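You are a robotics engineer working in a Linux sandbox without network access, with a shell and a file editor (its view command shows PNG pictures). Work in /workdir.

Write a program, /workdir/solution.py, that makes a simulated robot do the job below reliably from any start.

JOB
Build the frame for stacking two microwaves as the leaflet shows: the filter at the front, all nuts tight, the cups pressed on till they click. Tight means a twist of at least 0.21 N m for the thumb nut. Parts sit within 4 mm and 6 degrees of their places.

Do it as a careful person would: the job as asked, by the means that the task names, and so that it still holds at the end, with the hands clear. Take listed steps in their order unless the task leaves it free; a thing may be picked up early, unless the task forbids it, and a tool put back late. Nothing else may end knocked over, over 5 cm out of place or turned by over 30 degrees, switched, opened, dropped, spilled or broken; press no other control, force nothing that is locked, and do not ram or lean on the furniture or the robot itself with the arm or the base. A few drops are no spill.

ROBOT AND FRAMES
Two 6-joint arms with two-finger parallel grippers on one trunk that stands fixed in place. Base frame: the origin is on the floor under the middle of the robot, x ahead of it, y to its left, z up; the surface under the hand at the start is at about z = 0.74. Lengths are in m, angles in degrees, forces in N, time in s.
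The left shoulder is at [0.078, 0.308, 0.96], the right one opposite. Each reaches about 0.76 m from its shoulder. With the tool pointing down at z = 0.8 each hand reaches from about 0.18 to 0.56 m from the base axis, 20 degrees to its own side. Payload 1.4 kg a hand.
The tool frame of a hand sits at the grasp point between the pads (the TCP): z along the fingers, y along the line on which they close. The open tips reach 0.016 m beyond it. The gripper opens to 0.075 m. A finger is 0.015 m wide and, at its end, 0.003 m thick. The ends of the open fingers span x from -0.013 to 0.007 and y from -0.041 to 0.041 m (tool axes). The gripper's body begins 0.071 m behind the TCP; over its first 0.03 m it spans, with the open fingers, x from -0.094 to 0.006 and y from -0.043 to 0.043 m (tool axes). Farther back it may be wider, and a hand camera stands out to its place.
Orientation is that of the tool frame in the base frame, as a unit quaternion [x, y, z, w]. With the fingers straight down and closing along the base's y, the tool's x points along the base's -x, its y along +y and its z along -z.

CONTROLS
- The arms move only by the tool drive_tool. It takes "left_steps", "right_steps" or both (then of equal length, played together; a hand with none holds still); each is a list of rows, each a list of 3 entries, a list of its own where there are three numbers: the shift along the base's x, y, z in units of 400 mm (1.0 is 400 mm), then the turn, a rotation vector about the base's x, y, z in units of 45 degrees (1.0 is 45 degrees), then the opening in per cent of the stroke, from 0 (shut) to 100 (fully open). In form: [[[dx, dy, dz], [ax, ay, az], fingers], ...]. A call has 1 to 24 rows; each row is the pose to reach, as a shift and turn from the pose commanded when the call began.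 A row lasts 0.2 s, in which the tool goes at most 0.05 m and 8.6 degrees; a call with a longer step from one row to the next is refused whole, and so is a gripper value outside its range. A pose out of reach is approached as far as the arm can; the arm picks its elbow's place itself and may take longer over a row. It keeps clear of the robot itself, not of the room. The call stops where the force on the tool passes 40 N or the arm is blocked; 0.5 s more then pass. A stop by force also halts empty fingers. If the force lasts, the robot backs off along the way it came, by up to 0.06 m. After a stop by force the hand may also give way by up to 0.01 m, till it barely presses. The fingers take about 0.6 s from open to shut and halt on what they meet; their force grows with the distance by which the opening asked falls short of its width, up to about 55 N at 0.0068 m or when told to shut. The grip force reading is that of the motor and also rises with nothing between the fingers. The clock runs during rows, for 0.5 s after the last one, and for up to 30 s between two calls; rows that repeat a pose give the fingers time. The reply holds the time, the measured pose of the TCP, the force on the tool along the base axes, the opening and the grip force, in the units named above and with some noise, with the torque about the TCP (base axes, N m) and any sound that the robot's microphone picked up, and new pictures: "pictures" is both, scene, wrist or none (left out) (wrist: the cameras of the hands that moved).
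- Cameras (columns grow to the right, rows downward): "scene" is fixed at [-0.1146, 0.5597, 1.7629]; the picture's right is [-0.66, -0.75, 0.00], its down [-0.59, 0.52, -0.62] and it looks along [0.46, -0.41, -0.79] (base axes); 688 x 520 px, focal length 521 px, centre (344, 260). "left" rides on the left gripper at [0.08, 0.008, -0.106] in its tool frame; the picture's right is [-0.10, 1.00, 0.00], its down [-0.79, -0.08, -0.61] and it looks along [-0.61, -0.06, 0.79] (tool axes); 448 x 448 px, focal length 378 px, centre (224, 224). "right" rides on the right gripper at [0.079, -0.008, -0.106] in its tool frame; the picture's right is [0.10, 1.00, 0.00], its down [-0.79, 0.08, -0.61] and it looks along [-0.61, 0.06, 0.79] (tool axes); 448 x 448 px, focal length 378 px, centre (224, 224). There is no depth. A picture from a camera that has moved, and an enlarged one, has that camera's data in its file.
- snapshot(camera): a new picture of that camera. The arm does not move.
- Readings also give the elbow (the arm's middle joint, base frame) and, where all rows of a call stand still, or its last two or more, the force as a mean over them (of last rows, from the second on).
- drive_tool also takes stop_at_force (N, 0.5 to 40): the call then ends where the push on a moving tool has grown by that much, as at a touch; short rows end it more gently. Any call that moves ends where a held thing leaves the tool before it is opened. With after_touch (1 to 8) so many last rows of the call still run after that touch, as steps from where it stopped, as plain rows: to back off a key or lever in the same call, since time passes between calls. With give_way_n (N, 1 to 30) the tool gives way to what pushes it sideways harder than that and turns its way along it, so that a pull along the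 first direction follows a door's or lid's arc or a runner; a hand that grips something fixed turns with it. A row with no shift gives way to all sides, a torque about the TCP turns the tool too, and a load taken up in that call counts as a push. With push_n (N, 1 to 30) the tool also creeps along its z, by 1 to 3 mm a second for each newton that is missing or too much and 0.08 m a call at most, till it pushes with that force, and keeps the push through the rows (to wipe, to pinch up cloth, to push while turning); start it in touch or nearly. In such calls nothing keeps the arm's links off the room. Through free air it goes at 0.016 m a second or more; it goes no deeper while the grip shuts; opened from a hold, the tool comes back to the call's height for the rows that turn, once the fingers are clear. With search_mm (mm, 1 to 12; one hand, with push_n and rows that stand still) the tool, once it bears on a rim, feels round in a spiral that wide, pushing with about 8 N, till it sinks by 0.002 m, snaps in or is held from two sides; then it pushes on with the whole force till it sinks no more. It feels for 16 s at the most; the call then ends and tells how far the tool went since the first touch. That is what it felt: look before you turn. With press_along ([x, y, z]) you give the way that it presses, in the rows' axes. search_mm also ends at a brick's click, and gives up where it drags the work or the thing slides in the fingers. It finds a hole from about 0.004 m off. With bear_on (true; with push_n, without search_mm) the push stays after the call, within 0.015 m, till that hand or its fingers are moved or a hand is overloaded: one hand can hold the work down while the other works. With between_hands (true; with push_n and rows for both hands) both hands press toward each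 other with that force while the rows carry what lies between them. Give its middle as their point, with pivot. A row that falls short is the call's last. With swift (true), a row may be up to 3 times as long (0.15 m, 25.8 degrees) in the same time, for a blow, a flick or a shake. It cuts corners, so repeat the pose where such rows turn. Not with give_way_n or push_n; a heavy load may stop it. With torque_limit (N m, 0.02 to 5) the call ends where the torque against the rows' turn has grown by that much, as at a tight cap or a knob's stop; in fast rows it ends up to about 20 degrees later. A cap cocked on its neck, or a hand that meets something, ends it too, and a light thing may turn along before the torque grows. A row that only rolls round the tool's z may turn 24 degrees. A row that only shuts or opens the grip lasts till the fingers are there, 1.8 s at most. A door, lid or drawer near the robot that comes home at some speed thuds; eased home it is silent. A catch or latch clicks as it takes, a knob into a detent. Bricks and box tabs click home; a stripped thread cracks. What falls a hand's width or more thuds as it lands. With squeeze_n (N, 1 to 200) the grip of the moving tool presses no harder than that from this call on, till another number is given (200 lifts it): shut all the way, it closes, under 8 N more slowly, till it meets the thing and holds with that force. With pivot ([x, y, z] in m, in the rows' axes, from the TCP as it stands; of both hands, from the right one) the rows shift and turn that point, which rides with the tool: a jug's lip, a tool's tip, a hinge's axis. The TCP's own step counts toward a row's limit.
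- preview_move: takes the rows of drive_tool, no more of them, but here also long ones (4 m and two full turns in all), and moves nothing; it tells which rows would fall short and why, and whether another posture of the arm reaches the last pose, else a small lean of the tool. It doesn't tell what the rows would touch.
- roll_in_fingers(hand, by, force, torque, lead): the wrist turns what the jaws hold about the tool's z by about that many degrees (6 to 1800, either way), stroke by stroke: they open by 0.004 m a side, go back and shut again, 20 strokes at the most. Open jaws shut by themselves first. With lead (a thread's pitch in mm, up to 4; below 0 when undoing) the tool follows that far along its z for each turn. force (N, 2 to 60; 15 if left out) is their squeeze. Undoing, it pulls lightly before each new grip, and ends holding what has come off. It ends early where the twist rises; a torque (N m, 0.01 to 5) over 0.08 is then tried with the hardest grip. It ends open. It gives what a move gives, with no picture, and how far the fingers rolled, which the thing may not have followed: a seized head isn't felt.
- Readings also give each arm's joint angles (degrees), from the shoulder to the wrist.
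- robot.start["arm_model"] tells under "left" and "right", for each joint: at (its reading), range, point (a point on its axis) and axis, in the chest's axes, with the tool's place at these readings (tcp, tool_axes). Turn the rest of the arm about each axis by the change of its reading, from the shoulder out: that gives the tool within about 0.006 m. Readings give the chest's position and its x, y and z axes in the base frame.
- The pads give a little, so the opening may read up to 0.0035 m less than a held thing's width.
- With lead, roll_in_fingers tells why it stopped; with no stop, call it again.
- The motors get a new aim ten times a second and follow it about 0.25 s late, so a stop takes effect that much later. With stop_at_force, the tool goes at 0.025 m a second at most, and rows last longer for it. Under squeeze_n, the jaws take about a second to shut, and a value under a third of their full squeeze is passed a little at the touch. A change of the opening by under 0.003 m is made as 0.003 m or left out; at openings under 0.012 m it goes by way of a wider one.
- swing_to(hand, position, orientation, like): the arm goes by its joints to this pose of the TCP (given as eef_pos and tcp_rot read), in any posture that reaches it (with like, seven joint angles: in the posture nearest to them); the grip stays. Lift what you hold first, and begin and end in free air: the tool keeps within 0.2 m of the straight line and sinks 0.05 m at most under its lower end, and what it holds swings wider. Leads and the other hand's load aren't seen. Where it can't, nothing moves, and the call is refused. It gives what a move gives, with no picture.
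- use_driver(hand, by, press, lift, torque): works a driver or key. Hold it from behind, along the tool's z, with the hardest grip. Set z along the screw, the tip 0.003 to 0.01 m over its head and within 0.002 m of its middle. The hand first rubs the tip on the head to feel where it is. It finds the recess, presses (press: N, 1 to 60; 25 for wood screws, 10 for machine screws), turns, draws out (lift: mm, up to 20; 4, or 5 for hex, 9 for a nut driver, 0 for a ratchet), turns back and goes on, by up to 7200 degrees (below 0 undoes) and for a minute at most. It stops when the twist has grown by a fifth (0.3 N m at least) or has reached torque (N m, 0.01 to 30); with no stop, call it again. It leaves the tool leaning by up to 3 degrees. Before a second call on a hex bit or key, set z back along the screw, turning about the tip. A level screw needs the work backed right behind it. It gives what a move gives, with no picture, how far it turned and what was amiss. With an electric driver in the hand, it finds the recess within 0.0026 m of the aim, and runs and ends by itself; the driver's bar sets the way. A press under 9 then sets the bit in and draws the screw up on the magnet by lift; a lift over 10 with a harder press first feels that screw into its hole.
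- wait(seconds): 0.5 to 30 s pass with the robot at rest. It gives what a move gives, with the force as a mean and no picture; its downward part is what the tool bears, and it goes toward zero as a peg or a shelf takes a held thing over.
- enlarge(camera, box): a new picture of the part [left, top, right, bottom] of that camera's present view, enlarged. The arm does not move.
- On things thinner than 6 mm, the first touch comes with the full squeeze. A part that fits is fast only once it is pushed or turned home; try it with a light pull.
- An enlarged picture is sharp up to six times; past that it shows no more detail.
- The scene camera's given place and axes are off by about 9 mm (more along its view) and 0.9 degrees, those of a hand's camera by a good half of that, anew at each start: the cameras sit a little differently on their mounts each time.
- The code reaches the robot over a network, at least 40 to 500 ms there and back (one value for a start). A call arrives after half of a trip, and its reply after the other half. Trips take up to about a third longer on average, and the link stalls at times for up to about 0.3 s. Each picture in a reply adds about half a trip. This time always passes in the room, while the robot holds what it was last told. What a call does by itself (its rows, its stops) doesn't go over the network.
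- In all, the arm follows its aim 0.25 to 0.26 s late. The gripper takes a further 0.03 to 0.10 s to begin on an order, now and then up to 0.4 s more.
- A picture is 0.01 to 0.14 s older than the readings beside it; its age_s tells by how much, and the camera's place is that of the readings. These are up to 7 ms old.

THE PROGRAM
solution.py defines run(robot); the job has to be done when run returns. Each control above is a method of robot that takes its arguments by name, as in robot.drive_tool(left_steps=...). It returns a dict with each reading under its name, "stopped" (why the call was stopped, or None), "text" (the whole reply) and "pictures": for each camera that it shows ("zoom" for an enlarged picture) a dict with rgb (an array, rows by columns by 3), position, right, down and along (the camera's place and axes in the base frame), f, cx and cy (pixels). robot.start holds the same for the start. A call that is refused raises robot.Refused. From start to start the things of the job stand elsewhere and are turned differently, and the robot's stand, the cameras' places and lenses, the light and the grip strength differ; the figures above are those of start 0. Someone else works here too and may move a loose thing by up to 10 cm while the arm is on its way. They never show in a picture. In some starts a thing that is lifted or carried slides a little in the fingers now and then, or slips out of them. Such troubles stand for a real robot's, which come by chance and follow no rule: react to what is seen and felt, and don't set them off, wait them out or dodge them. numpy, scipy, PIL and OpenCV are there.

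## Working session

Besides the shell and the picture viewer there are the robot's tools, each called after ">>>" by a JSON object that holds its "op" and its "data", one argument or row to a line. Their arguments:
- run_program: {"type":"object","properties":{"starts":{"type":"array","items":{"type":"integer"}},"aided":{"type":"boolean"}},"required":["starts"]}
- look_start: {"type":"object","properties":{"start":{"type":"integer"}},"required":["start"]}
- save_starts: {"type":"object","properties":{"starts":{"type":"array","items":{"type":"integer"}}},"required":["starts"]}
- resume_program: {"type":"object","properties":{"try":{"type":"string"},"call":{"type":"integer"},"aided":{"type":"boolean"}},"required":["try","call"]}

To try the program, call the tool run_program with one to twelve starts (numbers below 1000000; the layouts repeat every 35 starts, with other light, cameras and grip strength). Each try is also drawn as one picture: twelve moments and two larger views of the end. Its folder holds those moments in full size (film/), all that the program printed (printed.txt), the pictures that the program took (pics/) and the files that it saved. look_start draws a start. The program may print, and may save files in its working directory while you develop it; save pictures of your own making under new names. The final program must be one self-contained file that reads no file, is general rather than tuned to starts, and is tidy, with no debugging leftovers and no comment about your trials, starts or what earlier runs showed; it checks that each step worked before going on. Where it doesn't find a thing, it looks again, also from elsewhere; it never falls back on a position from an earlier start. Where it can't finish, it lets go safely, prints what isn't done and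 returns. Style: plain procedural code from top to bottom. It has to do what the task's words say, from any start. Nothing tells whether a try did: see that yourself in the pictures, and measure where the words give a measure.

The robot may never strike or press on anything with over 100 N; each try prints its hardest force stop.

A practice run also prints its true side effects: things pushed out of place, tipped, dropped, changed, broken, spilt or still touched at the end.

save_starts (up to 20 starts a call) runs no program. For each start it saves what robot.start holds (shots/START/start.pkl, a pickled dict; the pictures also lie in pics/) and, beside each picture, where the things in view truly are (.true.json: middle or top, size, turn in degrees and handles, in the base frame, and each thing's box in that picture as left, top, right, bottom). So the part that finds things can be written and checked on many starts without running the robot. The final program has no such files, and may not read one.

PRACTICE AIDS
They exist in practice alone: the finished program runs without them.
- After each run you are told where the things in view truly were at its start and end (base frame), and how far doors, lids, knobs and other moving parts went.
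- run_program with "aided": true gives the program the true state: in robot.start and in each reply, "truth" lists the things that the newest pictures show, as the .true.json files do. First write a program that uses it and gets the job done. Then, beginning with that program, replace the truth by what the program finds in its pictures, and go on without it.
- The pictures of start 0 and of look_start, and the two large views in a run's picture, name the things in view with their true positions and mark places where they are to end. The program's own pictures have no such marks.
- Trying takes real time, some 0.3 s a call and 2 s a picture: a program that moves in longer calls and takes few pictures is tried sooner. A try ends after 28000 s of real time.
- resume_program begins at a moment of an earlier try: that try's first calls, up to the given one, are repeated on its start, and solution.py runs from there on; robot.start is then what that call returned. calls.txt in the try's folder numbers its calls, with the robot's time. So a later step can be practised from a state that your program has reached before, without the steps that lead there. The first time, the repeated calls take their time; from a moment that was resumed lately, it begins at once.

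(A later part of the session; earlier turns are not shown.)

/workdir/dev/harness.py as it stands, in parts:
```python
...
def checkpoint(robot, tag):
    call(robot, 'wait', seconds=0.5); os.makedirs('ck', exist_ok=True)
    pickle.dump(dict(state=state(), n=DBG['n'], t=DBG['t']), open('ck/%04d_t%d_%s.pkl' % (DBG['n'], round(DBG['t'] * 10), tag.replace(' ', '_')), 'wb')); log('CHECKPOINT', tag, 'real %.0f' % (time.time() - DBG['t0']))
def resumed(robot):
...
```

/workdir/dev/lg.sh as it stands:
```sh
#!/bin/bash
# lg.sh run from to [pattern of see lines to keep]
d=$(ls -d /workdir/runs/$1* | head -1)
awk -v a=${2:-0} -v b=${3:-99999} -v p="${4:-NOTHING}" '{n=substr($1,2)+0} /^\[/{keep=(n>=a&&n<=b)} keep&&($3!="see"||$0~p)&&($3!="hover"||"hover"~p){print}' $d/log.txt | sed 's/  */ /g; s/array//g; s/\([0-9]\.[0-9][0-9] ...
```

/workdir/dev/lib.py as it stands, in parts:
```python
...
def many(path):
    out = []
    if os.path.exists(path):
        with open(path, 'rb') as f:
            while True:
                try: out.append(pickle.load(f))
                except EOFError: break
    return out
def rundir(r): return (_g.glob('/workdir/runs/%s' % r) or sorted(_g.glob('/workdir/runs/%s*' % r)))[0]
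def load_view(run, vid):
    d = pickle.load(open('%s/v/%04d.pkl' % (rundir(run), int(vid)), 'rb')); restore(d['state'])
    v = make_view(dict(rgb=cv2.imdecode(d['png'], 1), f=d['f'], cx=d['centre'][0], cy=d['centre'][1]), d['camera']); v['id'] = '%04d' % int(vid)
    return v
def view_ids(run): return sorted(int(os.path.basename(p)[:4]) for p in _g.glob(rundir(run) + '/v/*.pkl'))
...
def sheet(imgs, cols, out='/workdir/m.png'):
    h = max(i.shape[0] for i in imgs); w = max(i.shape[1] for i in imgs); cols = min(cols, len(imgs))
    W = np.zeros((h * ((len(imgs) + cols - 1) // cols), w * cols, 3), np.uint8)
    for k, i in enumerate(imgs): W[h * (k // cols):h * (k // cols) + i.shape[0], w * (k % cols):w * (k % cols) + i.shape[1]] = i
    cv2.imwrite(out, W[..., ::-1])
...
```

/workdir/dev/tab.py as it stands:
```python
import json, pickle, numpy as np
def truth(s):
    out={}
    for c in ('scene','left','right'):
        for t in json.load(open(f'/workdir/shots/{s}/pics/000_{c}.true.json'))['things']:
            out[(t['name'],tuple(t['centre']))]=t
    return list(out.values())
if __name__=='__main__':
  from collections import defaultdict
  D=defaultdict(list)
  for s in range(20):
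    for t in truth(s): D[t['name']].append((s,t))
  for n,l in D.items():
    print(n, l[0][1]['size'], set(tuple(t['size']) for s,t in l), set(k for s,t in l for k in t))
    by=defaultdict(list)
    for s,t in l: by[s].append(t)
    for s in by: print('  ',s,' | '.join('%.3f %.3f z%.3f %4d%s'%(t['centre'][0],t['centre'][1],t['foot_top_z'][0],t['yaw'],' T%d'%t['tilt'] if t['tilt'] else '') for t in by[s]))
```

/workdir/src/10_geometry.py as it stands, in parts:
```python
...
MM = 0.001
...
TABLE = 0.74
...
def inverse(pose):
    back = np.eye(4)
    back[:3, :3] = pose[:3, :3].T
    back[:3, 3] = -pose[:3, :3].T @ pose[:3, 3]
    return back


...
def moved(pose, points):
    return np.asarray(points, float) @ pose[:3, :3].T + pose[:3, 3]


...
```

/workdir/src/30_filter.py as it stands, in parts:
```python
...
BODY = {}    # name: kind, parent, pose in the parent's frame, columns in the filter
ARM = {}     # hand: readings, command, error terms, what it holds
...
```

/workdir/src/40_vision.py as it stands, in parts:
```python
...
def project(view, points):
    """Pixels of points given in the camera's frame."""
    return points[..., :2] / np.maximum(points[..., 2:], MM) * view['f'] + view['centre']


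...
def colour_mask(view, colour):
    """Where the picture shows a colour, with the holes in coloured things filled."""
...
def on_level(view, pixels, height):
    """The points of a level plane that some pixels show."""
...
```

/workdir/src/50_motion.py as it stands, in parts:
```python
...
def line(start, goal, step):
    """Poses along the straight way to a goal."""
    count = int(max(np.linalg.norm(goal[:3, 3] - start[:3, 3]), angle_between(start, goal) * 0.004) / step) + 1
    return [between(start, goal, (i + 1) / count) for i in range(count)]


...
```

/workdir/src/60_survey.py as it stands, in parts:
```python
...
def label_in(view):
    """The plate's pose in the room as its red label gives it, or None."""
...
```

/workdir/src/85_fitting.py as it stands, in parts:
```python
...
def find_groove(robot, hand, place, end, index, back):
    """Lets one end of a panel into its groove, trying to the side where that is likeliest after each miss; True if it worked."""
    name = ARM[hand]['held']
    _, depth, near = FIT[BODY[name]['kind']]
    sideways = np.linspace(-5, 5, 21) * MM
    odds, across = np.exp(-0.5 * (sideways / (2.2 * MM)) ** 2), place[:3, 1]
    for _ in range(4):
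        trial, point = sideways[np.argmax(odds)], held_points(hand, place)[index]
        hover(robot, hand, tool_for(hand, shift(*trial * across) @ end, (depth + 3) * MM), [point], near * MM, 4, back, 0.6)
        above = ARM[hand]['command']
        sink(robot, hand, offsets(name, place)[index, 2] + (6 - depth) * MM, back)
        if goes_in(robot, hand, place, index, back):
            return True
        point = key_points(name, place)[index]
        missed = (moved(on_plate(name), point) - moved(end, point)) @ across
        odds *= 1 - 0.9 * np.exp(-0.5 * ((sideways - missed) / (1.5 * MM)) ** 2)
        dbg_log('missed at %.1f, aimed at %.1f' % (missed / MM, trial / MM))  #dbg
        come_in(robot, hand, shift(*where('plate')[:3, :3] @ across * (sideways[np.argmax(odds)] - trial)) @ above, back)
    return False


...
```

```bash
cd /workdir; ls runs/046_start36 runs/047_start35; grep -h "lean" runs/04[67]*/log.txt | grep -E "vent|filter" | awk '{print $3,$4,$5,$6}' | sort | uniq -c | head -0; for d in runs/046* runs/047*; do echo $d; grep -E "CHECKPOINT|SETBACK|missed" $d/log.txt | awk '/CHECKPOINT 5/{p=1} /CHECKPOINT 9/{p=0} p' | sed 's/CHECKPOINT/CK/; s/real.*//; s/SETBACK/SB/; s/aimed at/aim/' | cut -d' ' -f1,3- | head -22 | tr '\n' ';' ; echo; done
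```

```text
runs/046_start36:
calls.pkl
calls.txt
ck
film
film.png
log.txt
pics
printed.txt
solution.py
v

runs/047_start35:
calls.pkl
calls.txt
ck
film
film.png
log.txt
pics
printed.txt
solution.py
v
runs/046_start35
[183 CK 5 long vent ;[212 missed at -1.8, aim 0.0;[216 missed at -1.1, aim 1.0;[230 missed at -8.4, aim 0.0;[237 missed at -6.9, aim 0.0;[244 missed at -6.9, aim 0.0;[251 missed at -4.9, aim 0.0;[253 SB a long vent does not go in;[273 missed at -7.8, aim 0.0;[279 missed at -3.9, aim 0.0;[286 missed at -4.6, aim 0.0;[291 missed at -2.5, aim 0.5;[293 SB a long vent does not go in;[314 missed at -4.8, aim 0.0;[321 missed at -4.6, aim 0.0;[324 missed at -2.7, aim 0.0;[331 missed at -2.0, aim 0.5;[333 SB a long vent does not go in;[347 missed at -1.9, aim 0.0;[354 missed at -1.7, aim 1.0;[367 missed at -3.5, aim 0.0;[374 missed at -3.3, aim 0.5;
runs/046_start36
[238 CK 5 long vent ;[273 missed at -4.8, aim 0.0;[280 missed at -2.1, aim 0.0;[290 CK 6 short vent ;[329 CK 7 short vent ;[372 CK 8 filter ;
runs/046_start37
[234 CK 5 long vent ;[272 missed at 0.4, aim 0.0;[277 missed at -2.7, aim -2.0;[281 missed at 1.9, aim 2.5;[293 CK 6 short vent ;[336 CK 7 short vent ;[376 CK 8 filter ;
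runs/046_start39
[162 CK 5 long vent ;[212 CK 6 short vent ;[245 missed at 0.1, aim 0.0;[249 missed at -1.6, aim -2.0;[255 missed at 1.4, aim 2.5;[273 CK 7 short vent ;[312 missed at 1.4, aim 0.0;[319 missed at -2.0, aim -1.5;[326 missed at -1.2, aim 0.0;[333 missed at 1.3, aim 3.0;[335 SB a short vent does not go in;[363 CK 8 filter ;[397 missed at 0.1, aim 0.0;[439 SB a filter does not sit in its place;[461 SB the left arm was stopped on its way;[467 SB the left arm was stopped on its way;[473 SB the left arm was stopped on its way;[481 SB the left arm was stopped on its way;[489 SB the left arm was stopped on its way;[500 SB a filter is out of reach;[510 SB a filter is out of reach;[520 SB a filter is out of reach;
runs/046_start41
[170 CK 5 long vent ;[202 missed at -4.0, aim 0.0;[226 CK 6 short vent ;[267 CK 7 short vent ;[307 CK 8 filter ;[318 SB a filter is out of reach;[371 SB a filter does not sit in its place;[407 missed at -2.9, aim 0.0;[410 missed at -2.5, aim 0.5;[413 missed at -1.4, aim 1.0;
runs/046_start44
[203 CK 5 long vent ;[273 SB a long vent does not sit in its place;[325 missed at -0.4, aim 0.0;[345 CK 6 short vent ;[379 missed at -0.4, aim 0.0;[386 missed at 1.9, aim 2.0;[393 missed at 1.1, aim -2.5;[400 missed at 0.3, aim -2.5;[402 SB a short vent does not go in;[424 missed at 0.1, aim 0.0;[431 missed at -0.6, aim -2.0;[438 missed at 2.8, aim 2.5;[445 missed at 1.0, aim -3.0;[447 SB a short vent does not go in;[470 missed at 0.6, aim 0.0;[477 missed at 0.1, aim -2.0;[484 missed at 0.4, aim -2.5;[491 missed at 0.1, aim -2.5;[493 SB a short vent does not go in;[516 missed at -0.3, aim 0.0;[523 missed at 1.3, aim 2.0;[530 missed at 0.1, aim -2.5;
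runs/047_start35
[176 CK 5 long vent ;[208 missed at -0.7, aim 0.0;[219 missed at -1.7, aim 0.0;[224 missed at 0.2, aim 1.0;[235 SB a long vent does not go in;[248 missed at -1.9, aim 0.0;[262 missed at -1.8, aim 0.0;[267 missed at -0.7, aim 1.0;[271 missed at 2.1, aim 2.0;[276 missed at -2.9, aim -3.5;[278 SB a long vent does not go in;[291 missed at -2.5, aim 0.0;[305 missed at -1.8, aim 0.0;[321 CK 6 short vent ;[357 SB a pose is out of reach;[428 SB a short vent does not go in;[451 SB a pose is out of reach;[487 SB no short vent is to be found;[532 SB a short vent does not go in;[559 SB a pose is out of reach;[628 missed at -1.0, aim 0.0;[635 missed at 2.7, aim 1.5;
runs/047_start37
[167 CK 5 long vent ;[210 CK 6 short vent ;[246 SB a pose is out of reach;[252 SB a pose is out of reach;[288 SB no short vent is to be found;[318 SB no short vent is to be found;[348 SB no short vent is to be found;[378 SB no short vent is to be found;[408 SB no short vent is to be found;[441 missed at -1.2, aim 0.0;[458 SB a pose is out of reach;[488 SB a short vent is out of reach;[496 SB a short vent is out of reach;
runs/047_start38

runs/047_start39
[163 CK 5 long vent ;[210 CK 6 short vent ;[250 SB a short vent does not go in;[272 SB a pose is out of reach;[283 SB a short vent is not where it was;[314 SB no short vent is to be found;[344 SB no short vent is to be found;[374 SB no short vent is to be found;[404 SB no short vent is to be found;[434 SB no short vent is to be found;[464 SB no short vent is to be found;[494 SB no short vent is to be found;[524 SB no short vent is to be found;
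runs/047_start40
[186 CK 5 long vent ;[218 missed at -1.0, aim 0.0;[234 CK 6 short vent ;[274 SB a short vent does not go in;[286 missed at -1.1, aim 0.0;[301 SB a pose is out of reach;[333 SB no short vent is to be found;[355 SB no short vent is to be found;[377 SB no short vent is to be found;[395 SB no short vent is to be found;[417 SB no short vent is to be found;[435 SB no short vent is to be found;[465 SB no short vent is to be found;[483 SB no short vent is to be found;[501 SB no short vent is to be found;
runs/047_start41
[240 CK 5 long vent ;[291 CK 6 short vent ;[331 SB a short vent does not go in;[356 CK 7 short vent ;[395 SB a short vent does not go in;[418 SB a pose is out of reach;[429 SB a short vent is not where it was;[456 SB no short vent is to be found;[474 SB no short vent is to be found;[492 SB no short vent is to be found;[518 SB no short vent is to be found;[552 SB no short vent is to be found;
runs/047_start42
[191 CK 5 long vent ;[240 CK 6 short vent ;[280 CK 7 short vent ;[318 SB a short vent does not go in;[340 missed at -1.0, aim 0.0;[347 missed at -1.1, aim 1.5;[354 missed at -1.1, aim 2.0;[361 missed at -0.9, aim 2.0;[363 SB a short vent does not go in;[384 missed at -1.4, aim 0.0;[391 missed at -0.9, aim 1.5;[398 missed at -0.6, aim 2.0;[405 missed at 0.1, aim 2.5;[407 SB a short vent does not go in;[428 missed at -1.3, aim 0.0;[435 missed at -1.2, aim 1.5;[442 missed at -0.3, aim 2.0;[456 CK 8 filter ;
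runs/047_start44
[219 CK 5 long vent ;[250 missed at -2.4, aim 0.0;[255 missed at -2.7, aim 0.5;[262 missed at -1.2, aim 1.0;[276 missed at -4.9, aim 0.0;[283 missed at -2.9, aim 0.0;[292 SB a long vent does not go in;[303 SB a long vent is not where it was;[345 SB no long vent is to be found;[387 SB no long vent is to be found;[429 SB no long vent is to be found;[471 SB no long vent is to be found;[513 SB no long vent is to be found;[555 SB no long vent is to be found;[597 SB no long vent is to be found;
```

```bash
cd /workdir; bash dev/lg.sh 047_start35 176 322 'hover' | grep -v "grasp\|closed\|lifted" | cut -c1-110 | head -120
```

```text
[176 353s] CHECKPOINT 5 long vent real 347
[187 378s] hover [[1.0, -0.4, 4.8]] 0.57
[188 381s] hover [[1.8, 1.4, 4.2]] 0.56
[190 384s] draw out 0.08 0.03 0.27 [-0.59 0.03 0. ]
[202 408s] at [[3.8, 5.9, 57.8], [2.2, 5.7, 72.7]] [ 1.9 0.3 -1.1]
[202 408s] hover [[2.5, 3.6, 4.7]] 0.77
[203 411s] hover [[-0.4, 1.4, -0.2]] 0.22
[204 413s] hover [[-0.6, 1.6, 0.7]] 0.27
[205 416s] hover [[1.8, 1.1, 3.8]] 0.45
[208 421s] at [[1.8, 2.8, 49.8], [2.9, 2.5, 64.2]] [ 0. 0.6 -0.2]
[208 421s] missed at -0.7, aimed at 0.0
[209 424s] hover [[-1.0, -0.8, -2.9]] 0.43
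[210 426s] hover [[0.2, -1.2, -0.5]] 0.32
[212 429s] at [[0.3, 1.6, 45.2], [1.1, 1.4, 57.8]] [ 2.7 0.7 -2.1]
[214 436s] hover [[-1.6, 3.3, 4.4]] 0.33
[215 439s] hover [[-3.7, 3.0, 8.0]] 0.82
[216 441s] hover [[-0.6, 1.2, 5.4]] 0.22
[217 443s] hover [[-0.8, 1.2, 1.0]] 0.49
[219 446s] at [[2.8, -1.9, 43.2], [3.5, -2.0, 51.7]] [-1.4 -0.1 -0.5]
[219 446s] missed at -1.7, aimed at 0.0
[220 448s] hover [[2.6, 1.4, 0.9]] 0.76
[221 451s] hover [[0.8, 1.0, 2.3]] 0.77
[222 453s] hover [[-0.5, 0.3, 1.2]] 0.38
[224 456s] at [[1.6, -2.0, 43.4], [1.5, -2.1, 51.3]] [-4.7 -1. -0.5]
[224 456s] missed at 0.2, aimed at 1.0
[225 458s] hover [[0.2, 0.7, 0.8]] 0.71
[226 461s] hover [[-1.3, 0.5, 2.9]] 0.59
[227 463s] hover [[1.0, 0.9, 2.6]] 0.35
[228 465s] hover [[1.4, 0.6, 1.9]] 0.59
[230 468s] at [[1.2, -2.7, 43.0], [2.9, -2.7, 48.0]] [-5. -1.8 -0.8]
[232 470s] at [[1.2, -1.9, 42.6], [1.7, -1.9, 45.7]] [-2.5 0.3 -0.5]
[234 473s] at [[2.6, 0.6, 41.7], [0.5, 0.6, 47.2]] [-2.9 -1.8 -0.8]
[235 475s] SETBACK a long vent does not go in
[244 490s] at [[5.6, 4.5, 63.8], [5.0, 4.3, 78.7]] [ 1.3 1.6 -0.6]
[244 490s] hover [[4.4, 2.5, 10.7]] 0.90
[245 492s] hover [[-0.9, 0.2, -5.6]] 0.32
[246 495s] hover [[0.3, 0.3, 1.0]] 0.25
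[248 497s] at [[3.1, 2.7, 51.3], [3.4, 2.5, 64.0]] [ 2.1 -0.1 0.7]
[248 497s] missed at -1.9, aimed at 0.0
[249 500s] hover [[-0.7, -0.8, -2.7]] 0.27
[250 503s] hover [[0.9, 0.3, 2.0]] 0.16
[252 505s] at [[1.1, 2.0, 48.2], [1.9, 1.8, 60.0]] [ 1.3 0.2 -0.9]
[254 508s] at [[1.1, 1.9, 45.9], [2.3, 1.7, 57.8]] [ 0.2 0.5 -1.4]
[256 515s] hover [[-0.7, 4.0, 4.7]] 0.36
[257 518s] hover [[0.1, 3.1, 5.5]] 0.88
[258 520s] hover [[-1.2, 0.7, 4.4]] 0.49
[259 522s] hover [[-0.8, 1.7, 4.1]] 0.52
[262 527s] at [[2.4, -2.0, 42.7], [3.6, -2.1, 49.1]] [-3.5 0.2 0. ]
[262 527s] missed at -1.8, aimed at 0.0
[263 529s] hover [[1.6, 0.3, 0.1]] 0.51
[264 532s] hover [[-1.3, 0.8, 2.0]] 0.28
[265 534s] hover [[0.5, 1.2, 1.6]] 0.37
[267 536s] at [[1.5, -1.9, 43.0], [2.5, -2.0, 49.8]] [-5. -1.4 -0.7]
[267 536s] missed at -0.7, aimed at 1.0
[268 539s] hover [[2.1, 1.4, 1.8]] 0.50
[269 541s] hover [[-0.6, 0.7, 1.9]] 0.37
[271 544s] at [[1.3, -1.5, 42.7], [-0.2, -1.7, 52.9]] [-4.5 -1.1 -0.2]
[271 544s] missed at 2.1, aimed at 2.0
[272 546s] hover [[-3.4, 0.9, 4.5]] 0.72
[273 549s] hover [[-1.8, 0.8, 3.9]] 0.70
[274 551s] hover [[-0.8, 0.2, -0.1]] 0.64
[276 554s] at [[3.3, -1.8, 41.9], [4.8, -1.9, 51.5]] [-5. -1.4 1.1]
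[276 554s] missed at -2.9, aimed at -3.5
[278 558s] SETBACK a long vent does not go in
[287 572s] at [[3.5, 3.0, 59.6], [1.7, 2.8, 71.7]] [ 1.8 1.2 -1.9]
[287 572s] hover [[2.3, 0.9, 6.5]] 0.73
[288 575s] hover [[2.9, 1.1, 6.8]] 0.88
[289 577s] hover [[0.6, -0.4, 2.0]] 0.24
[291 580s] at [[3.6, 1.8, 51.0], [8.1, 1.7, 60.8]] [ 0.1 -0.1 1.3]
[291 580s] missed at -2.5, aimed at 0.0
[292 583s] hover [[-0.7, -2.0, -0.1]] 0.77
[293 585s] hover [[-0.2, 0.1, -1.5]] 0.21
[295 588s] at [[0.6, 2.2, 46.3], [3.7, 2.0, 59.2]] [ 0.1 0.7 -0.5]
[297 591s] at [[0.5, 1.8, 44.0], [3.7, 1.7, 55.7]] [-3.1 -0.8 -0.4]
[299 597s] hover [[0.7, 4.2, 3.5]] 0.36
[300 600s] hover [[-3.1, 4.3, 4.8]] 0.81
[301 602s] hover [[-3.0, 3.6, 5.2]] 0.78
[302 604s] hover [[-2.8, 2.8, 4.5]] 0.66
[305 609s] at [[2.0, -0.6, 41.9], [3.7, -0.7, 49.3]] [-5.2 -1.6 0.8]
[305 609s] missed at -1.8, aimed at 0.0
[306 612s] hover [[1.5, 2.6, 2.1]] 0.43
[307 614s] hover [[-2.1, 2.2, 4.1]] 0.77
[308 616s] hover [[-2.5, 1.6, 3.4]] 0.71
[309 619s] hover [[-1.6, 1.3, 3.2]] 0.57
[312 624s] at [[2.2, -1.8, 41.4], [1.1, -1.9, 46.8]] [-5.2 -1. -0.3]
[314 626s] at [[1.8, -1.6, 42.0], [2.8, -1.6, 44.1]] [-3.6 0.1 0.6]
[316 628s] at [[2.6, -0.1, 40.9], [1.0, -0.1, 44.5]] [2.5 0.1 1.9]
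[320 634s] SEATED? long vent 1 True [[-0.1, -0.9, 1.0], [1.8, -0.9, 0.7]] 0.40
[321 636s] CHECKPOINT 6 short vent real 713
```

```bash
cd /workdir; bash dev/lg.sh 047_start44 219 305 'hover' | cut -c1-130; grep -A14 "^def thread_in" runs/046_start36/solution.py; grep -A20 "^def find_groove" runs/046_start36/solution.py | tail -16
```

```text
[219 454s] CHECKPOINT 5 long vent real 446
[224 466s] grasp long vent 1 22 11.8 ('left', 'steep 62', 3, 'lean 21', ([12., 0., 26.]), ([ 22., 74., 48., 7., 48., -53.]))
[226 471s] grasp long vent 1 22 12.4 ('left', 'steep 63', 3, 'lean 24', ([12., 0., 26.]), ([ 22., 75., 47., 7., 47., -52.]))
[229 476s] hover [[4.1, -1.0, 6.0]] 1.51
[230 478s] hover [[2.5, -1.6, 5.5]] 0.95
[232 482s] closed long vent 1 2.8 of 3.0 58.5 (-3.54 -4.81 0.75 | 1.44 -0.63 -1.30)
[232 482s] draw out 0.11 0.03 0.35 [-0.32 -0.02 0. ]
[234 487s] lifted [ -4.42 3.65 -32.71] [-30.02 -9.24 4.57 ] [-1. -0.3 -3.9]
[244 508s] at [[2.4, -5.1, 84.3], [6.9, -5.4, 69.8]] [-2.3 0.6 -2.5]
[244 508s] hover [[5.8, -3.1, 16.8]] 1.71
[245 510s] hover [[1.6, -0.4, 4.4]] 0.28
[246 513s] hover [[-2.5, 0.5, -7.9]] 0.91
[247 516s] hover [[4.1, -0.8, 7.0]] 0.88
[250 521s] at [[2.9, -4.0, 62.9], [3.4, -4.1, 51.8]] [ 3.7 -0.3 0.8]
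[250 521s] missed at -2.4, aimed at 0.0
[251 524s] hover [[1.6, -1.4, 5.3]] 0.36
[252 526s] hover [[-1.6, 0.6, -7.1]] 0.38
[253 529s] hover [[0.8, -0.6, 3.5]] 0.30
[255 532s] at [[3.0, -3.6, 55.6], [3.6, -3.6, 51.5]] [ 5.9 -1.2 0.7]
[255 532s] missed at -2.7, aimed at 0.5
[256 535s] hover [[0.1, -0.1, 5.5]] 1.04
[257 538s] hover [[-0.5, 1.2, -5.5]] 0.71
[258 541s] hover [[1.0, 0.2, 3.8]] 0.95
[259 543s] hover [[1.4, -0.5, 5.9]] 0.54
[262 548s] at [[1.4, -2.8, 58.0], [2.2, -2.9, 51.6]] [ 2.9 -0.7 2.2]
[262 548s] missed at -1.2, aimed at 1.0
[263 552s] hover [[1.4, 0.3, 6.9]] 0.75
[264 554s] hover [[-2.4, 0.5, -1.4]] 0.90
[265 557s] hover [[2.9, -0.9, 4.0]] 0.61
[266 559s] hover [[-0.7, -0.2, -3.8]] 0.29
[268 562s] at [[-1.2, -2.4, 54.0], [-1.2, -2.5, 45.5]] [-0.5 -0.6 -1.8]
[270 567s] hover [[-1.3, -3.8, 1.0]] 0.22
[271 570s] hover [[-2.9, -2.1, 6.4]] 1.19
[272 572s] hover [[1.7, -0.1, 10.0]] 0.57
[273 574s] hover [[3.0, -0.6, 5.1]] 1.20
[276 580s] at [[5.7, 3.4, 52.9], [3.1, 3.4, 51.7]] [-6.3 1.1 2. ]
[276 580s] missed at -4.9, aimed at 0.0
[277 582s] hover [[4.5, 0.5, 1.7]] 1.42
[278 585s] hover [[3.7, 1.3, 1.6]] 1.24
[279 587s] hover [[4.9, 0.1, 3.3]] 0.99
[280 590s] hover [[2.6, -1.5, 4.7]] 0.88
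[283 595s] at [[3.7, 2.9, 53.1], [2.4, 2.9, 51.9]] [-5.8 1.7 4.1]
[283 595s] missed at -2.9, aimed at 0.0
[284 598s] hover [[2.7, 0.3, 2.0]] 1.25
[285 600s] hover [[1.3, 0.2, 1.5]] 1.15
[286 602s] hover [[1.8, 0.2, -3.6]] 1.09
[287 605s] hover [[-0.3, 1.0, -4.3]] 0.86
[289 608s] at [[-0.7, 5.6, 33.1], [-1.0, 5.2, 51.6]] [-4.1 0.1 2.9]
[291 611s] at [[1.7, 1.9, 22.4], [2.2, 1.0, 49.9]] [-1.3 0.5 3.7]
[292 614s] SETBACK a long vent does not go in
[295 621s] hover [[4.1, -4.6, 16.9]] 2.40
[296 623s] hover [[5.5, -5.6, 14.9]] 2.77
[297 625s] hover [[4.4, -7.3, 11.9]] 2.94
[303 636s] SETBACK a long vent is not where it was
def thread_in(robot, hand, place, end):
    """Lets a panel into its grooves aslant, one end after the other, each short of its groove's bottom; True if that worked."""
    name = ARM[hand]['held']
    order = far_end_first(hand, place)
    for index, s in zip(order, (1, -1)):
        watch(robot, hand, key_points(name, place)[index])
        aim = as_built(BODY[name]['kind'], place) @ inverse(place) @ end
        low, high = moved(aim, key_points(name, place)[order])
        span, middle = np.linalg.norm(low - high), shift(*(low + high) / 2)
        toward = (low - high) / span
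        slant = twist(np.r_[s * (9 * MM * UP - 2.3 * MM * toward), np.cross(UP, toward) * 18 * MM / span])
        aim = middle @ slant @ inverse(middle) @ aim
        if index == order[0]:
            bring_over(robot, hand, place, aim)
        if not find_groove(robot, hand, place, aim, index):
    odds, across = np.exp(-0.5 * (sideways / (2.2 * MM)) ** 2), place[:3, 1]
    for _ in range(4):
        trial, point = sideways[np.argmax(odds)], held_points(hand, place)[index]
        hover(robot, hand, tool_for(hand, shift(*trial * across) @ end, (depth + 3) * MM), [point], near * MM)
        above = ARM[hand]['command']
        sink(robot, hand, offsets(name, place)[index, 2] + (6 - depth) * MM)
        if goes_in(robot, hand, place, index):
            return True
        point = key_points(name, place)[index]
        missed = (moved(on_plate(name), point) - moved(end, point)) @ across
        odds *= 1 - 0.9 * np.exp(-0.5 * ((sideways - missed) / (1.5 * MM)) ** 2)
        dbg_log('missed at %.1f, aimed at %.1f' % (missed / MM, trial / MM))  #dbg
        come_in(robot, hand, shift(*where('plate')[:3, :3] @ across * (sideways[np.argmax(odds)] - trial)) @ above)
    return False
```

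```bash
cd /workdir; cat dev/slips.py; python3 dev/slips.py 2>&1 | tail -40; grep -H "slipped out" runs/*/log.txt | grep SETBACK | cut -c1-120
```

```text
import sys
exec(open('/workdir/dev/lib.py').read())
for d in sorted(_g.glob('/workdir/runs/%s*' % sys.argv[1])):
    C = many(d + '/calls.pkl'); held = {}; picks = 0
    for c in C:
        for h, A in c['arms'].items():
            if A['held'] and h not in held: held[h] = prev; picks += 1
            if not A['held']: held.pop(h, None)
            if 'held thing left' in c['text'] and '(%s hand' % h in c['text']:
                p = held.get(h, prev); ids = [i for i in view_ids(os.path.basename(d)) if i > c['n']][:3]; T = []
                for i in ids:
                    tr = pickle.load(open('%s/v/%04d.pkl' % (d, i), 'rb')).get('truth') or []
                    tr = tr['things'] if isinstance(tr, dict) else tr
                    T += [(t['centre'], t['tilt']) for t in tr if A['held'] and t['name'] == TRUE_NAME[A['held'].rsplit(' ', 1)[0]] and np.linalg.norm((np.array(t['centre']) - A['read'][:3, 3])[:2]) < .15]
                print(d[-11:], c['n'], 'pick', picks, A['held'], 'dt %.1f' % (c['t'] - p['t']), 'from', (p['arms'][h]['read'][:3, 3] / MM).round(), 'by', ((A['read'] - p['arms'][h]['read'])[:3, 3] / MM).round(), T[-1:])
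        prev = c
    print(d[-11:], 'picks', picks)
Traceback (most recent call last):
  File "/workdir/dev/slips.py", line 3, in <module>
    for d in sorted(_g.glob('/workdir/runs/%s*' % sys.argv[1])):
                                                  ~~~~~~~~^^^
IndexError: list index out of range
runs/034_start0/log.txt:[273 405s] SETBACK a pillar slipped out of the fingers
runs/034_start12/log.txt:[260 451s] SETBACK a pillar slipped out of the fingers
runs/034_start16/log.txt:[556 902s] SETBACK a filter slipped out of the fingers
runs/034_start7/log.txt:[201 335s] SETBACK a pillar slipped out of the fingers
runs/034_start7/log.txt:[284 476s] SETBACK a long vent slipped out of the fingers
runs/034_start8/log.txt:[197 322s] SETBACK a pillar slipped out of the fingers
runs/038_start16/log.txt:[179 263s] SETBACK a pillar slipped out of the fingers
runs/038_start3/log.txt:[248 477s] SETBACK a pillar slipped out of the fingers
runs/038_start7/log.txt:[536 925s] SETBACK a filter slipped out of the fingers
runs/041_start37/log.txt:[83 158s] SETBACK a pillar slipped out of the fingers
runs/041_start41/log.txt:[158 331s] SETBACK a pillar slipped out of the fingers
runs/047_start42/log.txt:[142 286s] SETBACK a pillar slipped out of the fingers
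```

```bash
cd /workdir; bash dev/lg.sh 047_start38 0 190 'plate' | cut -c1-130 | head -70
```

```text
[7 10s] see 0007 left plate OK sup 1.00 n 93 sur 1.5 (3.35 -1.38 -13.28 | 0.10 1.61 0.82) 
[9 13s] see 0009 left plate OK sup 0.93 n 54 sur 2.0 (15.13 -5.24 -0.98 | 0.86 0.19 0.10) 
[11 17s] see 0011 left plate OK sup 0.99 n 86 sur 1.8 (3.13 -3.61 0.10 | -0.31 -0.53 -0.32) 
[13 20s] see 0013 left plate OK sup 0.95 n 42 sur 2.5 (0.45 -5.49 2.01 | -0.38 0.37 -0.07) 
[15 24s] see 0015 left plate OK sup 0.89 n 44 sur 2.0 (0.93 2.38 -0.65 | 0.40 0.18 0.09) 
[17 27s] see 0017 left plate OK sup 0.79 n 34 sur 1.4 (-0.32 0.85 -0.61 | 0.15 0.21 0.02) 
[19 30s] see 0019 left plate OK sup 1.00 n 49 sur 1.0 (-0.77 -0.05 -0.39 | 0.09 -0.01 -0.06) 
[21 33s] see 0021 left plate OK sup 0.98 n 100 sur 1.1 (-0.40 0.08 -0.45 | 0.04 -0.05 -0.04) 
[23 37s] see 0023 left plate OK sup 0.99 n 96 sur 2.4 (-0.13 0.52 -0.11 | -0.04 -0.25 -0.06) 
[60 106s] SETBACK the right hand cannot make out the plate
[66 118s] see 0066 left plate OK sup 1.00 n 83 sur 1.0 (-0.44 0.09 0.00 | -0.01 -0.00 1.78) 
[68 122s] see 0068 left plate OK sup 0.96 n 57 sur 1.7 (-0.38 0.31 0.51 | -0.03 -0.12 -0.13) 
[70 126s] see 0070 left plate OK sup 0.96 n 74 sur 1.0 (0.47 0.27 0.24 | -0.05 -0.03 0.08) 
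[72 129s] see 0072 left plate OK sup 0.90 n 39 sur 1.0 (-0.77 -0.15 -0.04 | -0.03 0.08 0.00) 
[74 132s] see 0074 left plate OK sup 0.95 n 44 sur 0.9 (0.44 0.24 0.16 | -0.02 -0.06 0.03) 
[76 135s] see 0076 left plate OK sup 0.89 n 27 sur 0.8 (0.20 -0.29 0.14 | -0.06 -0.05 -0.01) 
[78 139s] see 0078 left plate OK sup 0.93 n 85 sur 1.1 (-0.29 0.11 -0.20 | 0.02 -0.03 0.04) 
[80 142s] see 0080 left plate OK sup 0.98 n 98 sur 0.9 (-0.40 -0.21 -0.13 | 0.01 0.09 -0.01) 
[82 146s] see 0082 left plate OK sup 0.96 n 93 sur 2.0 (-0.14 -0.05 -0.03 | 0.02 -0.08 -0.15) 
[127 227s] SETBACK the right hand cannot make out the plate
[133 240s] see 0133 left plate OK sup 1.00 n 79 sur 1.9 (0.19 -5.98 0.10 | -0.03 -0.02 0.98) 
[135 242s] see 0135 left plate OK sup 0.93 n 61 sur 1.0 (-0.42 -0.11 -0.07 | -0.01 0.05 -0.11) 
[137 247s] see 0137 left plate OK sup 0.95 n 75 sur 0.8 (-0.29 0.16 -0.05 | 0.03 -0.01 0.02) 
[139 250s] see 0139 left plate OK sup 0.90 n 40 sur 1.1 (-0.49 -0.44 0.09 | -0.04 0.08 -0.03) 
[141 253s] see 0141 left plate OK sup 0.95 n 44 sur 1.0 (0.42 0.09 0.25 | -0.05 -0.04 0.04) 
[143 256s] see 0143 left plate OK sup 0.83 n 29 sur 0.6 (-0.13 0.05 -0.10 | 0.04 0.02 -0.02) 
[145 260s] see 0145 left plate OK sup 0.93 n 82 sur 2.1 (-0.46 -0.06 -0.34 | -0.00 0.00 0.07) 
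[147 263s] see 0147 left plate OK sup 0.96 n 103 sur 1.8 (-0.36 0.55 -0.64 | 0.08 0.10 0.03) 
[149 266s] see 0149 left plate OK sup 0.94 n 98 sur 1.8 (0.00 0.22 -0.04 | 0.04 -0.09 -0.08) 
[181 323s] REPLY drive_tool stopped in row 13 (right hand): the force on the tool passed its limit at 40 N (the readings are from 
[181 323s] SETBACK the right arm was stopped on its way
[181 323s] FAILED the right arm was stopped on its way
```

```bash
cd /workdir; python3 dev/slips.py 034 | grep -v "picks [0-9]*$"; python3 dev/slips.py 038| grep -v "picks [0-9]*$"; python3 dev/slips.py 04| grep -v "picks [0-9]*$"; cat dev/show.py | head -20; ls runs/047_start38/v | head -40 | tr '\n' ' '; ls runs/047_start38/pics | sed -n 1,60p | tr '\n' ' '
```

```text
/034_start0 271 pick 3 pillar 1 dt 1.4 from [ 280. -377.  780.] by [ 3.  0. 53.] [([0.282, -0.383, 0.765], 0)]
034_start12 258 pick 2 pillar 3 dt 2.9 from [316. 785. 781.] by [ 3.  1. 96.] [([0.283, 0.699, 0.76], 90)]
/034_start7 199 pick 3 pillar 2 dt 2.6 from [ 467. -566.  777.] by [ 1.  1. 66.] [([0.464, -0.559, 0.765], 0)]
/034_start7 282 pick 6 long vent 1 dt 1.7 from [635.  82. 799.] by [ 9.  2. 72.] [([0.65, 0.081, 0.772], 0)]
/034_start8 195 pick 3 pillar 1 dt 2.3 from [ 347. -548.  777.] by [ 2. -0. 67.] [([0.337, -0.56, 0.765], 0)]
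038_start16 179 pick 3 pillar 1 dt 1.9 from [ 168. -533.  778.] by [ 5.  2. 73.] [([0.179, -0.544, 0.857], 0)]
/038_start3 248 pick 4 pillar 1 dt 3.0 from [ 360. -519.  775.] by [ 1.  0. 84.] [([0.389, -0.527, 0.765], 0)]
/038_start7 536 pick 9 filter 1 dt 1.4 from [193. 106. 802.] by [-2. -1. 43.] [([0.189, 0.11, 0.772], 0)]
041_start37 83 pick 1 pillar 4 dt 1.9 from [241. 450. 774.] by [ 2. -0. 72.] [([0.261, 0.447, 0.86], 0)]
041_start41 158 pick 4 pillar 4 dt 3.3 from [ 192. -346.  783.] by [ -0.  -0. 100.] [([0.212, -0.428, 0.859], 77)]
046_start37 896 pick 18 None dt 5.1 from [581. 216. 825.] by [-9. 32. -8.] []
046_start37 905 pick 18 None dt 4.2 from [579. 218. 822.] by [-5. 21. -3.] []
046_start39 489 pick 8 None dt 5.0 from [287. 337. 839.] by [-69. -81.  28.] []
047_start42 142 pick 4 pillar 2 dt 1.7 from [ 472. -565.  781.] by [ 0.  2. 60.] [([0.329, -0.603, 0.765], 0)]
import sys
exec(open('/workdir/dev/lib.py').read())
run, cols, sc = sys.argv[1], int(sys.argv[2]), float(sys.argv[3]); imgs = []
for a in sys.argv[4:]:
    ids = [i for i in view_ids(run) if int(a.split('-')[0]) <= i <= int(a.split('-')[-1])]
    for i in ids:
        v = load_view(run, i); imgs.append(overlay(v, many('%s/v/%04d.fit' % (rundir(run), i)), sc))
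sheet(imgs, cols)
0007.fit 0007.pkl 0009.fit 0009.pkl 0011.fit 0011.pkl 0013.fit 0013.pkl 0015.fit 0015.pkl 0017.fit 0017.pkl 0019.fit 0019.pkl 0021.fit 0021.pkl 0023.fit 0023.pkl 0026.pkl 0028.pkl 0030.pkl 0032.pkl 0034.pkl 0036.pkl 0038.pkl 0040.pkl 0042.pkl 0044.pkl 0046.pkl 0048.pkl 0050.pkl 0052.pkl 0054.pkl 0056.pkl 0058.pkl 0060.pkl 0066.fit 0066.pkl 0068.fit 0068.pkl 000_left.json 000_left.png 000_right.json 000_right.png 000_scene.json 000_scene.png 006_left.json 006_left.png 008_left.json 008_left.png 011_left.json 011_left.png 013_left.json 013_left.png 016_left.json 016_left.png 018_left.json 018_left.png 021_left.json 021_left.png 023_left.json 023_left.png 026_left.json 026_left.png 028_left.json 028_left.png 032_right.json 032_right.png 035_right.json 035_right.png 038_right.json 038_right.png 040_right.json 040_right.png 043_right.json 043_right.png 045_right.json 045_right.png 048_right.json 048_right.png 051_right.json 051_right.png 053_right.json 053_right.png 056_right.json 056_right.png 058_right.json 058_right.png 061_right.json 061_right.png 063_right.json 063_right.png 066_right.json 066_right.png 068_right.json 068_right.png 071_right.json 071_right.png 074_right.json 074_right.png 
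```

```bash
cd /workdir; python3 dev/show.py 047_start38 5 0.6 26-34 85-93; python3 - <<'E'
exec(open('/workdir/dev/lib.py').read())
for i in (26, 28, 85, 87):
    v = load_view('047_start38', i); print(i, label_in(v), ARM['right']['terms'][:6], BODY['right camera']['pose'][:3,3])
    mask = cv2.morphologyEx(np.uint8(colour_mask(v, 'red')), cv2.MORPH_CLOSE, np.ones((9, 9), np.uint8))
    for contour in cv2.findContours(mask, cv2.RETR_EXTERNAL, cv2.CHAIN_APPROX_NONE)[0]:
        points = on_level(v, contour[:, 0] + 0.5, TABLE + 3 * MM); print(cv2.minAreaRect(np.float32(points[:, :2])))
E
```

```text
26 None [ -7.1427 -17.3889  12.1494  33.094   23.9757 -20.6268] [ 0.1069 -0.0151 -0.1362]
((0.30423489212989807, 0.09550786018371582), (0.04021906480193138, 0.02858778089284897), 84.76907348632812)
((0.35253432393074036, -0.30176663398742676), (0.06421894580125809, 0.20875608921051025), 23.253032684326172)
28 None [ -7.1427 -17.3889  12.1494  33.094   23.9757 -20.6268] [ 0.1069 -0.0151 -0.1362]
((0.44272711873054504, 0.20962144434452057), (0.04557404667139053, 0.027727842330932617), 70.264404296875)Traceback (most recent call last):
  File "<stdin>", line 3, in <module>
  File "<string>", line 14, in load_view
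FileNotFoundError: [Errno 2] No such file or directory: '/workdir/runs/047_start38/v/0085.pkl'
```

View /workdir/m.png

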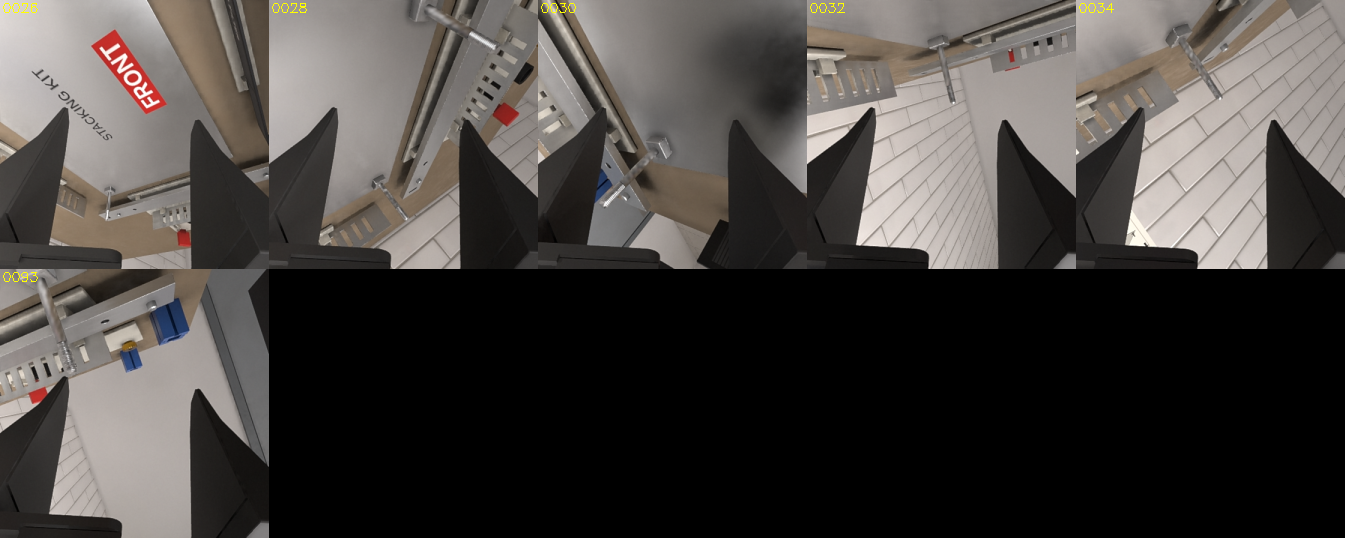

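```bash
cd /workdir; cat > dev/t35.py <<'E'
exec(open('/workdir/dev/lib.py').read())
imgs = []
for run in ('047_start37', '047_start40', '047_start42'):
    best = []
    for i in view_ids(run):
        if i > 200: break
        for f in many('%s/v/%04d.fit' % (rundir(run), i)):
            if f['kind'] == 'pillar' and f['found'] and f['support'] > 0.85:
                eye = inverse(f['pose'])[:3, 3]
                best.append((np.linalg.norm(eye) / max(abs(eye[2]) / np.linalg.norm(eye), .1) ** 2, i, f['pose'], eye))
    best.sort(key=lambda b: b[0])
    for _, i, pose, eye in best[:1]:
        v = load_view(run, i); s = np.sign(eye[2])
        g = np.linspace(-26, 26, 416) * MM; X, Y = np.meshgrid(g, g)
        U = project(v, moved(pose, np.c_[X.ravel(), Y.ravel(), np.full(X.size, s * .025)])).reshape(416, 416, 2)
        im = cv2.remap(np.ascontiguousarray(v['rgb']), np.float32(U - .5), None, cv2.INTER_CUBIC)
        im = np.uint8(255 * (im / 255.) ** .6)
        for k in range(-25, 26, 5): cv2.line(im, (208 + 8 * k, 0), (208 + 8 * k, 6), (255, 255, 0)); cv2.line(im, (0, 208 + 8 * k), (6, 208 + 8 * k), (255, 255, 0))
        imgs.append(im); print(run, i, eye)
sheet(imgs, 3)
E
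python3 dev/t35.py
```

```text
047_start37 147 [0.0407 0.0369 0.1822]
047_start40 173 [0.0841 0.0092 0.1159]
047_start42 179 [ 0.013  -0.0751  0.1135]
```

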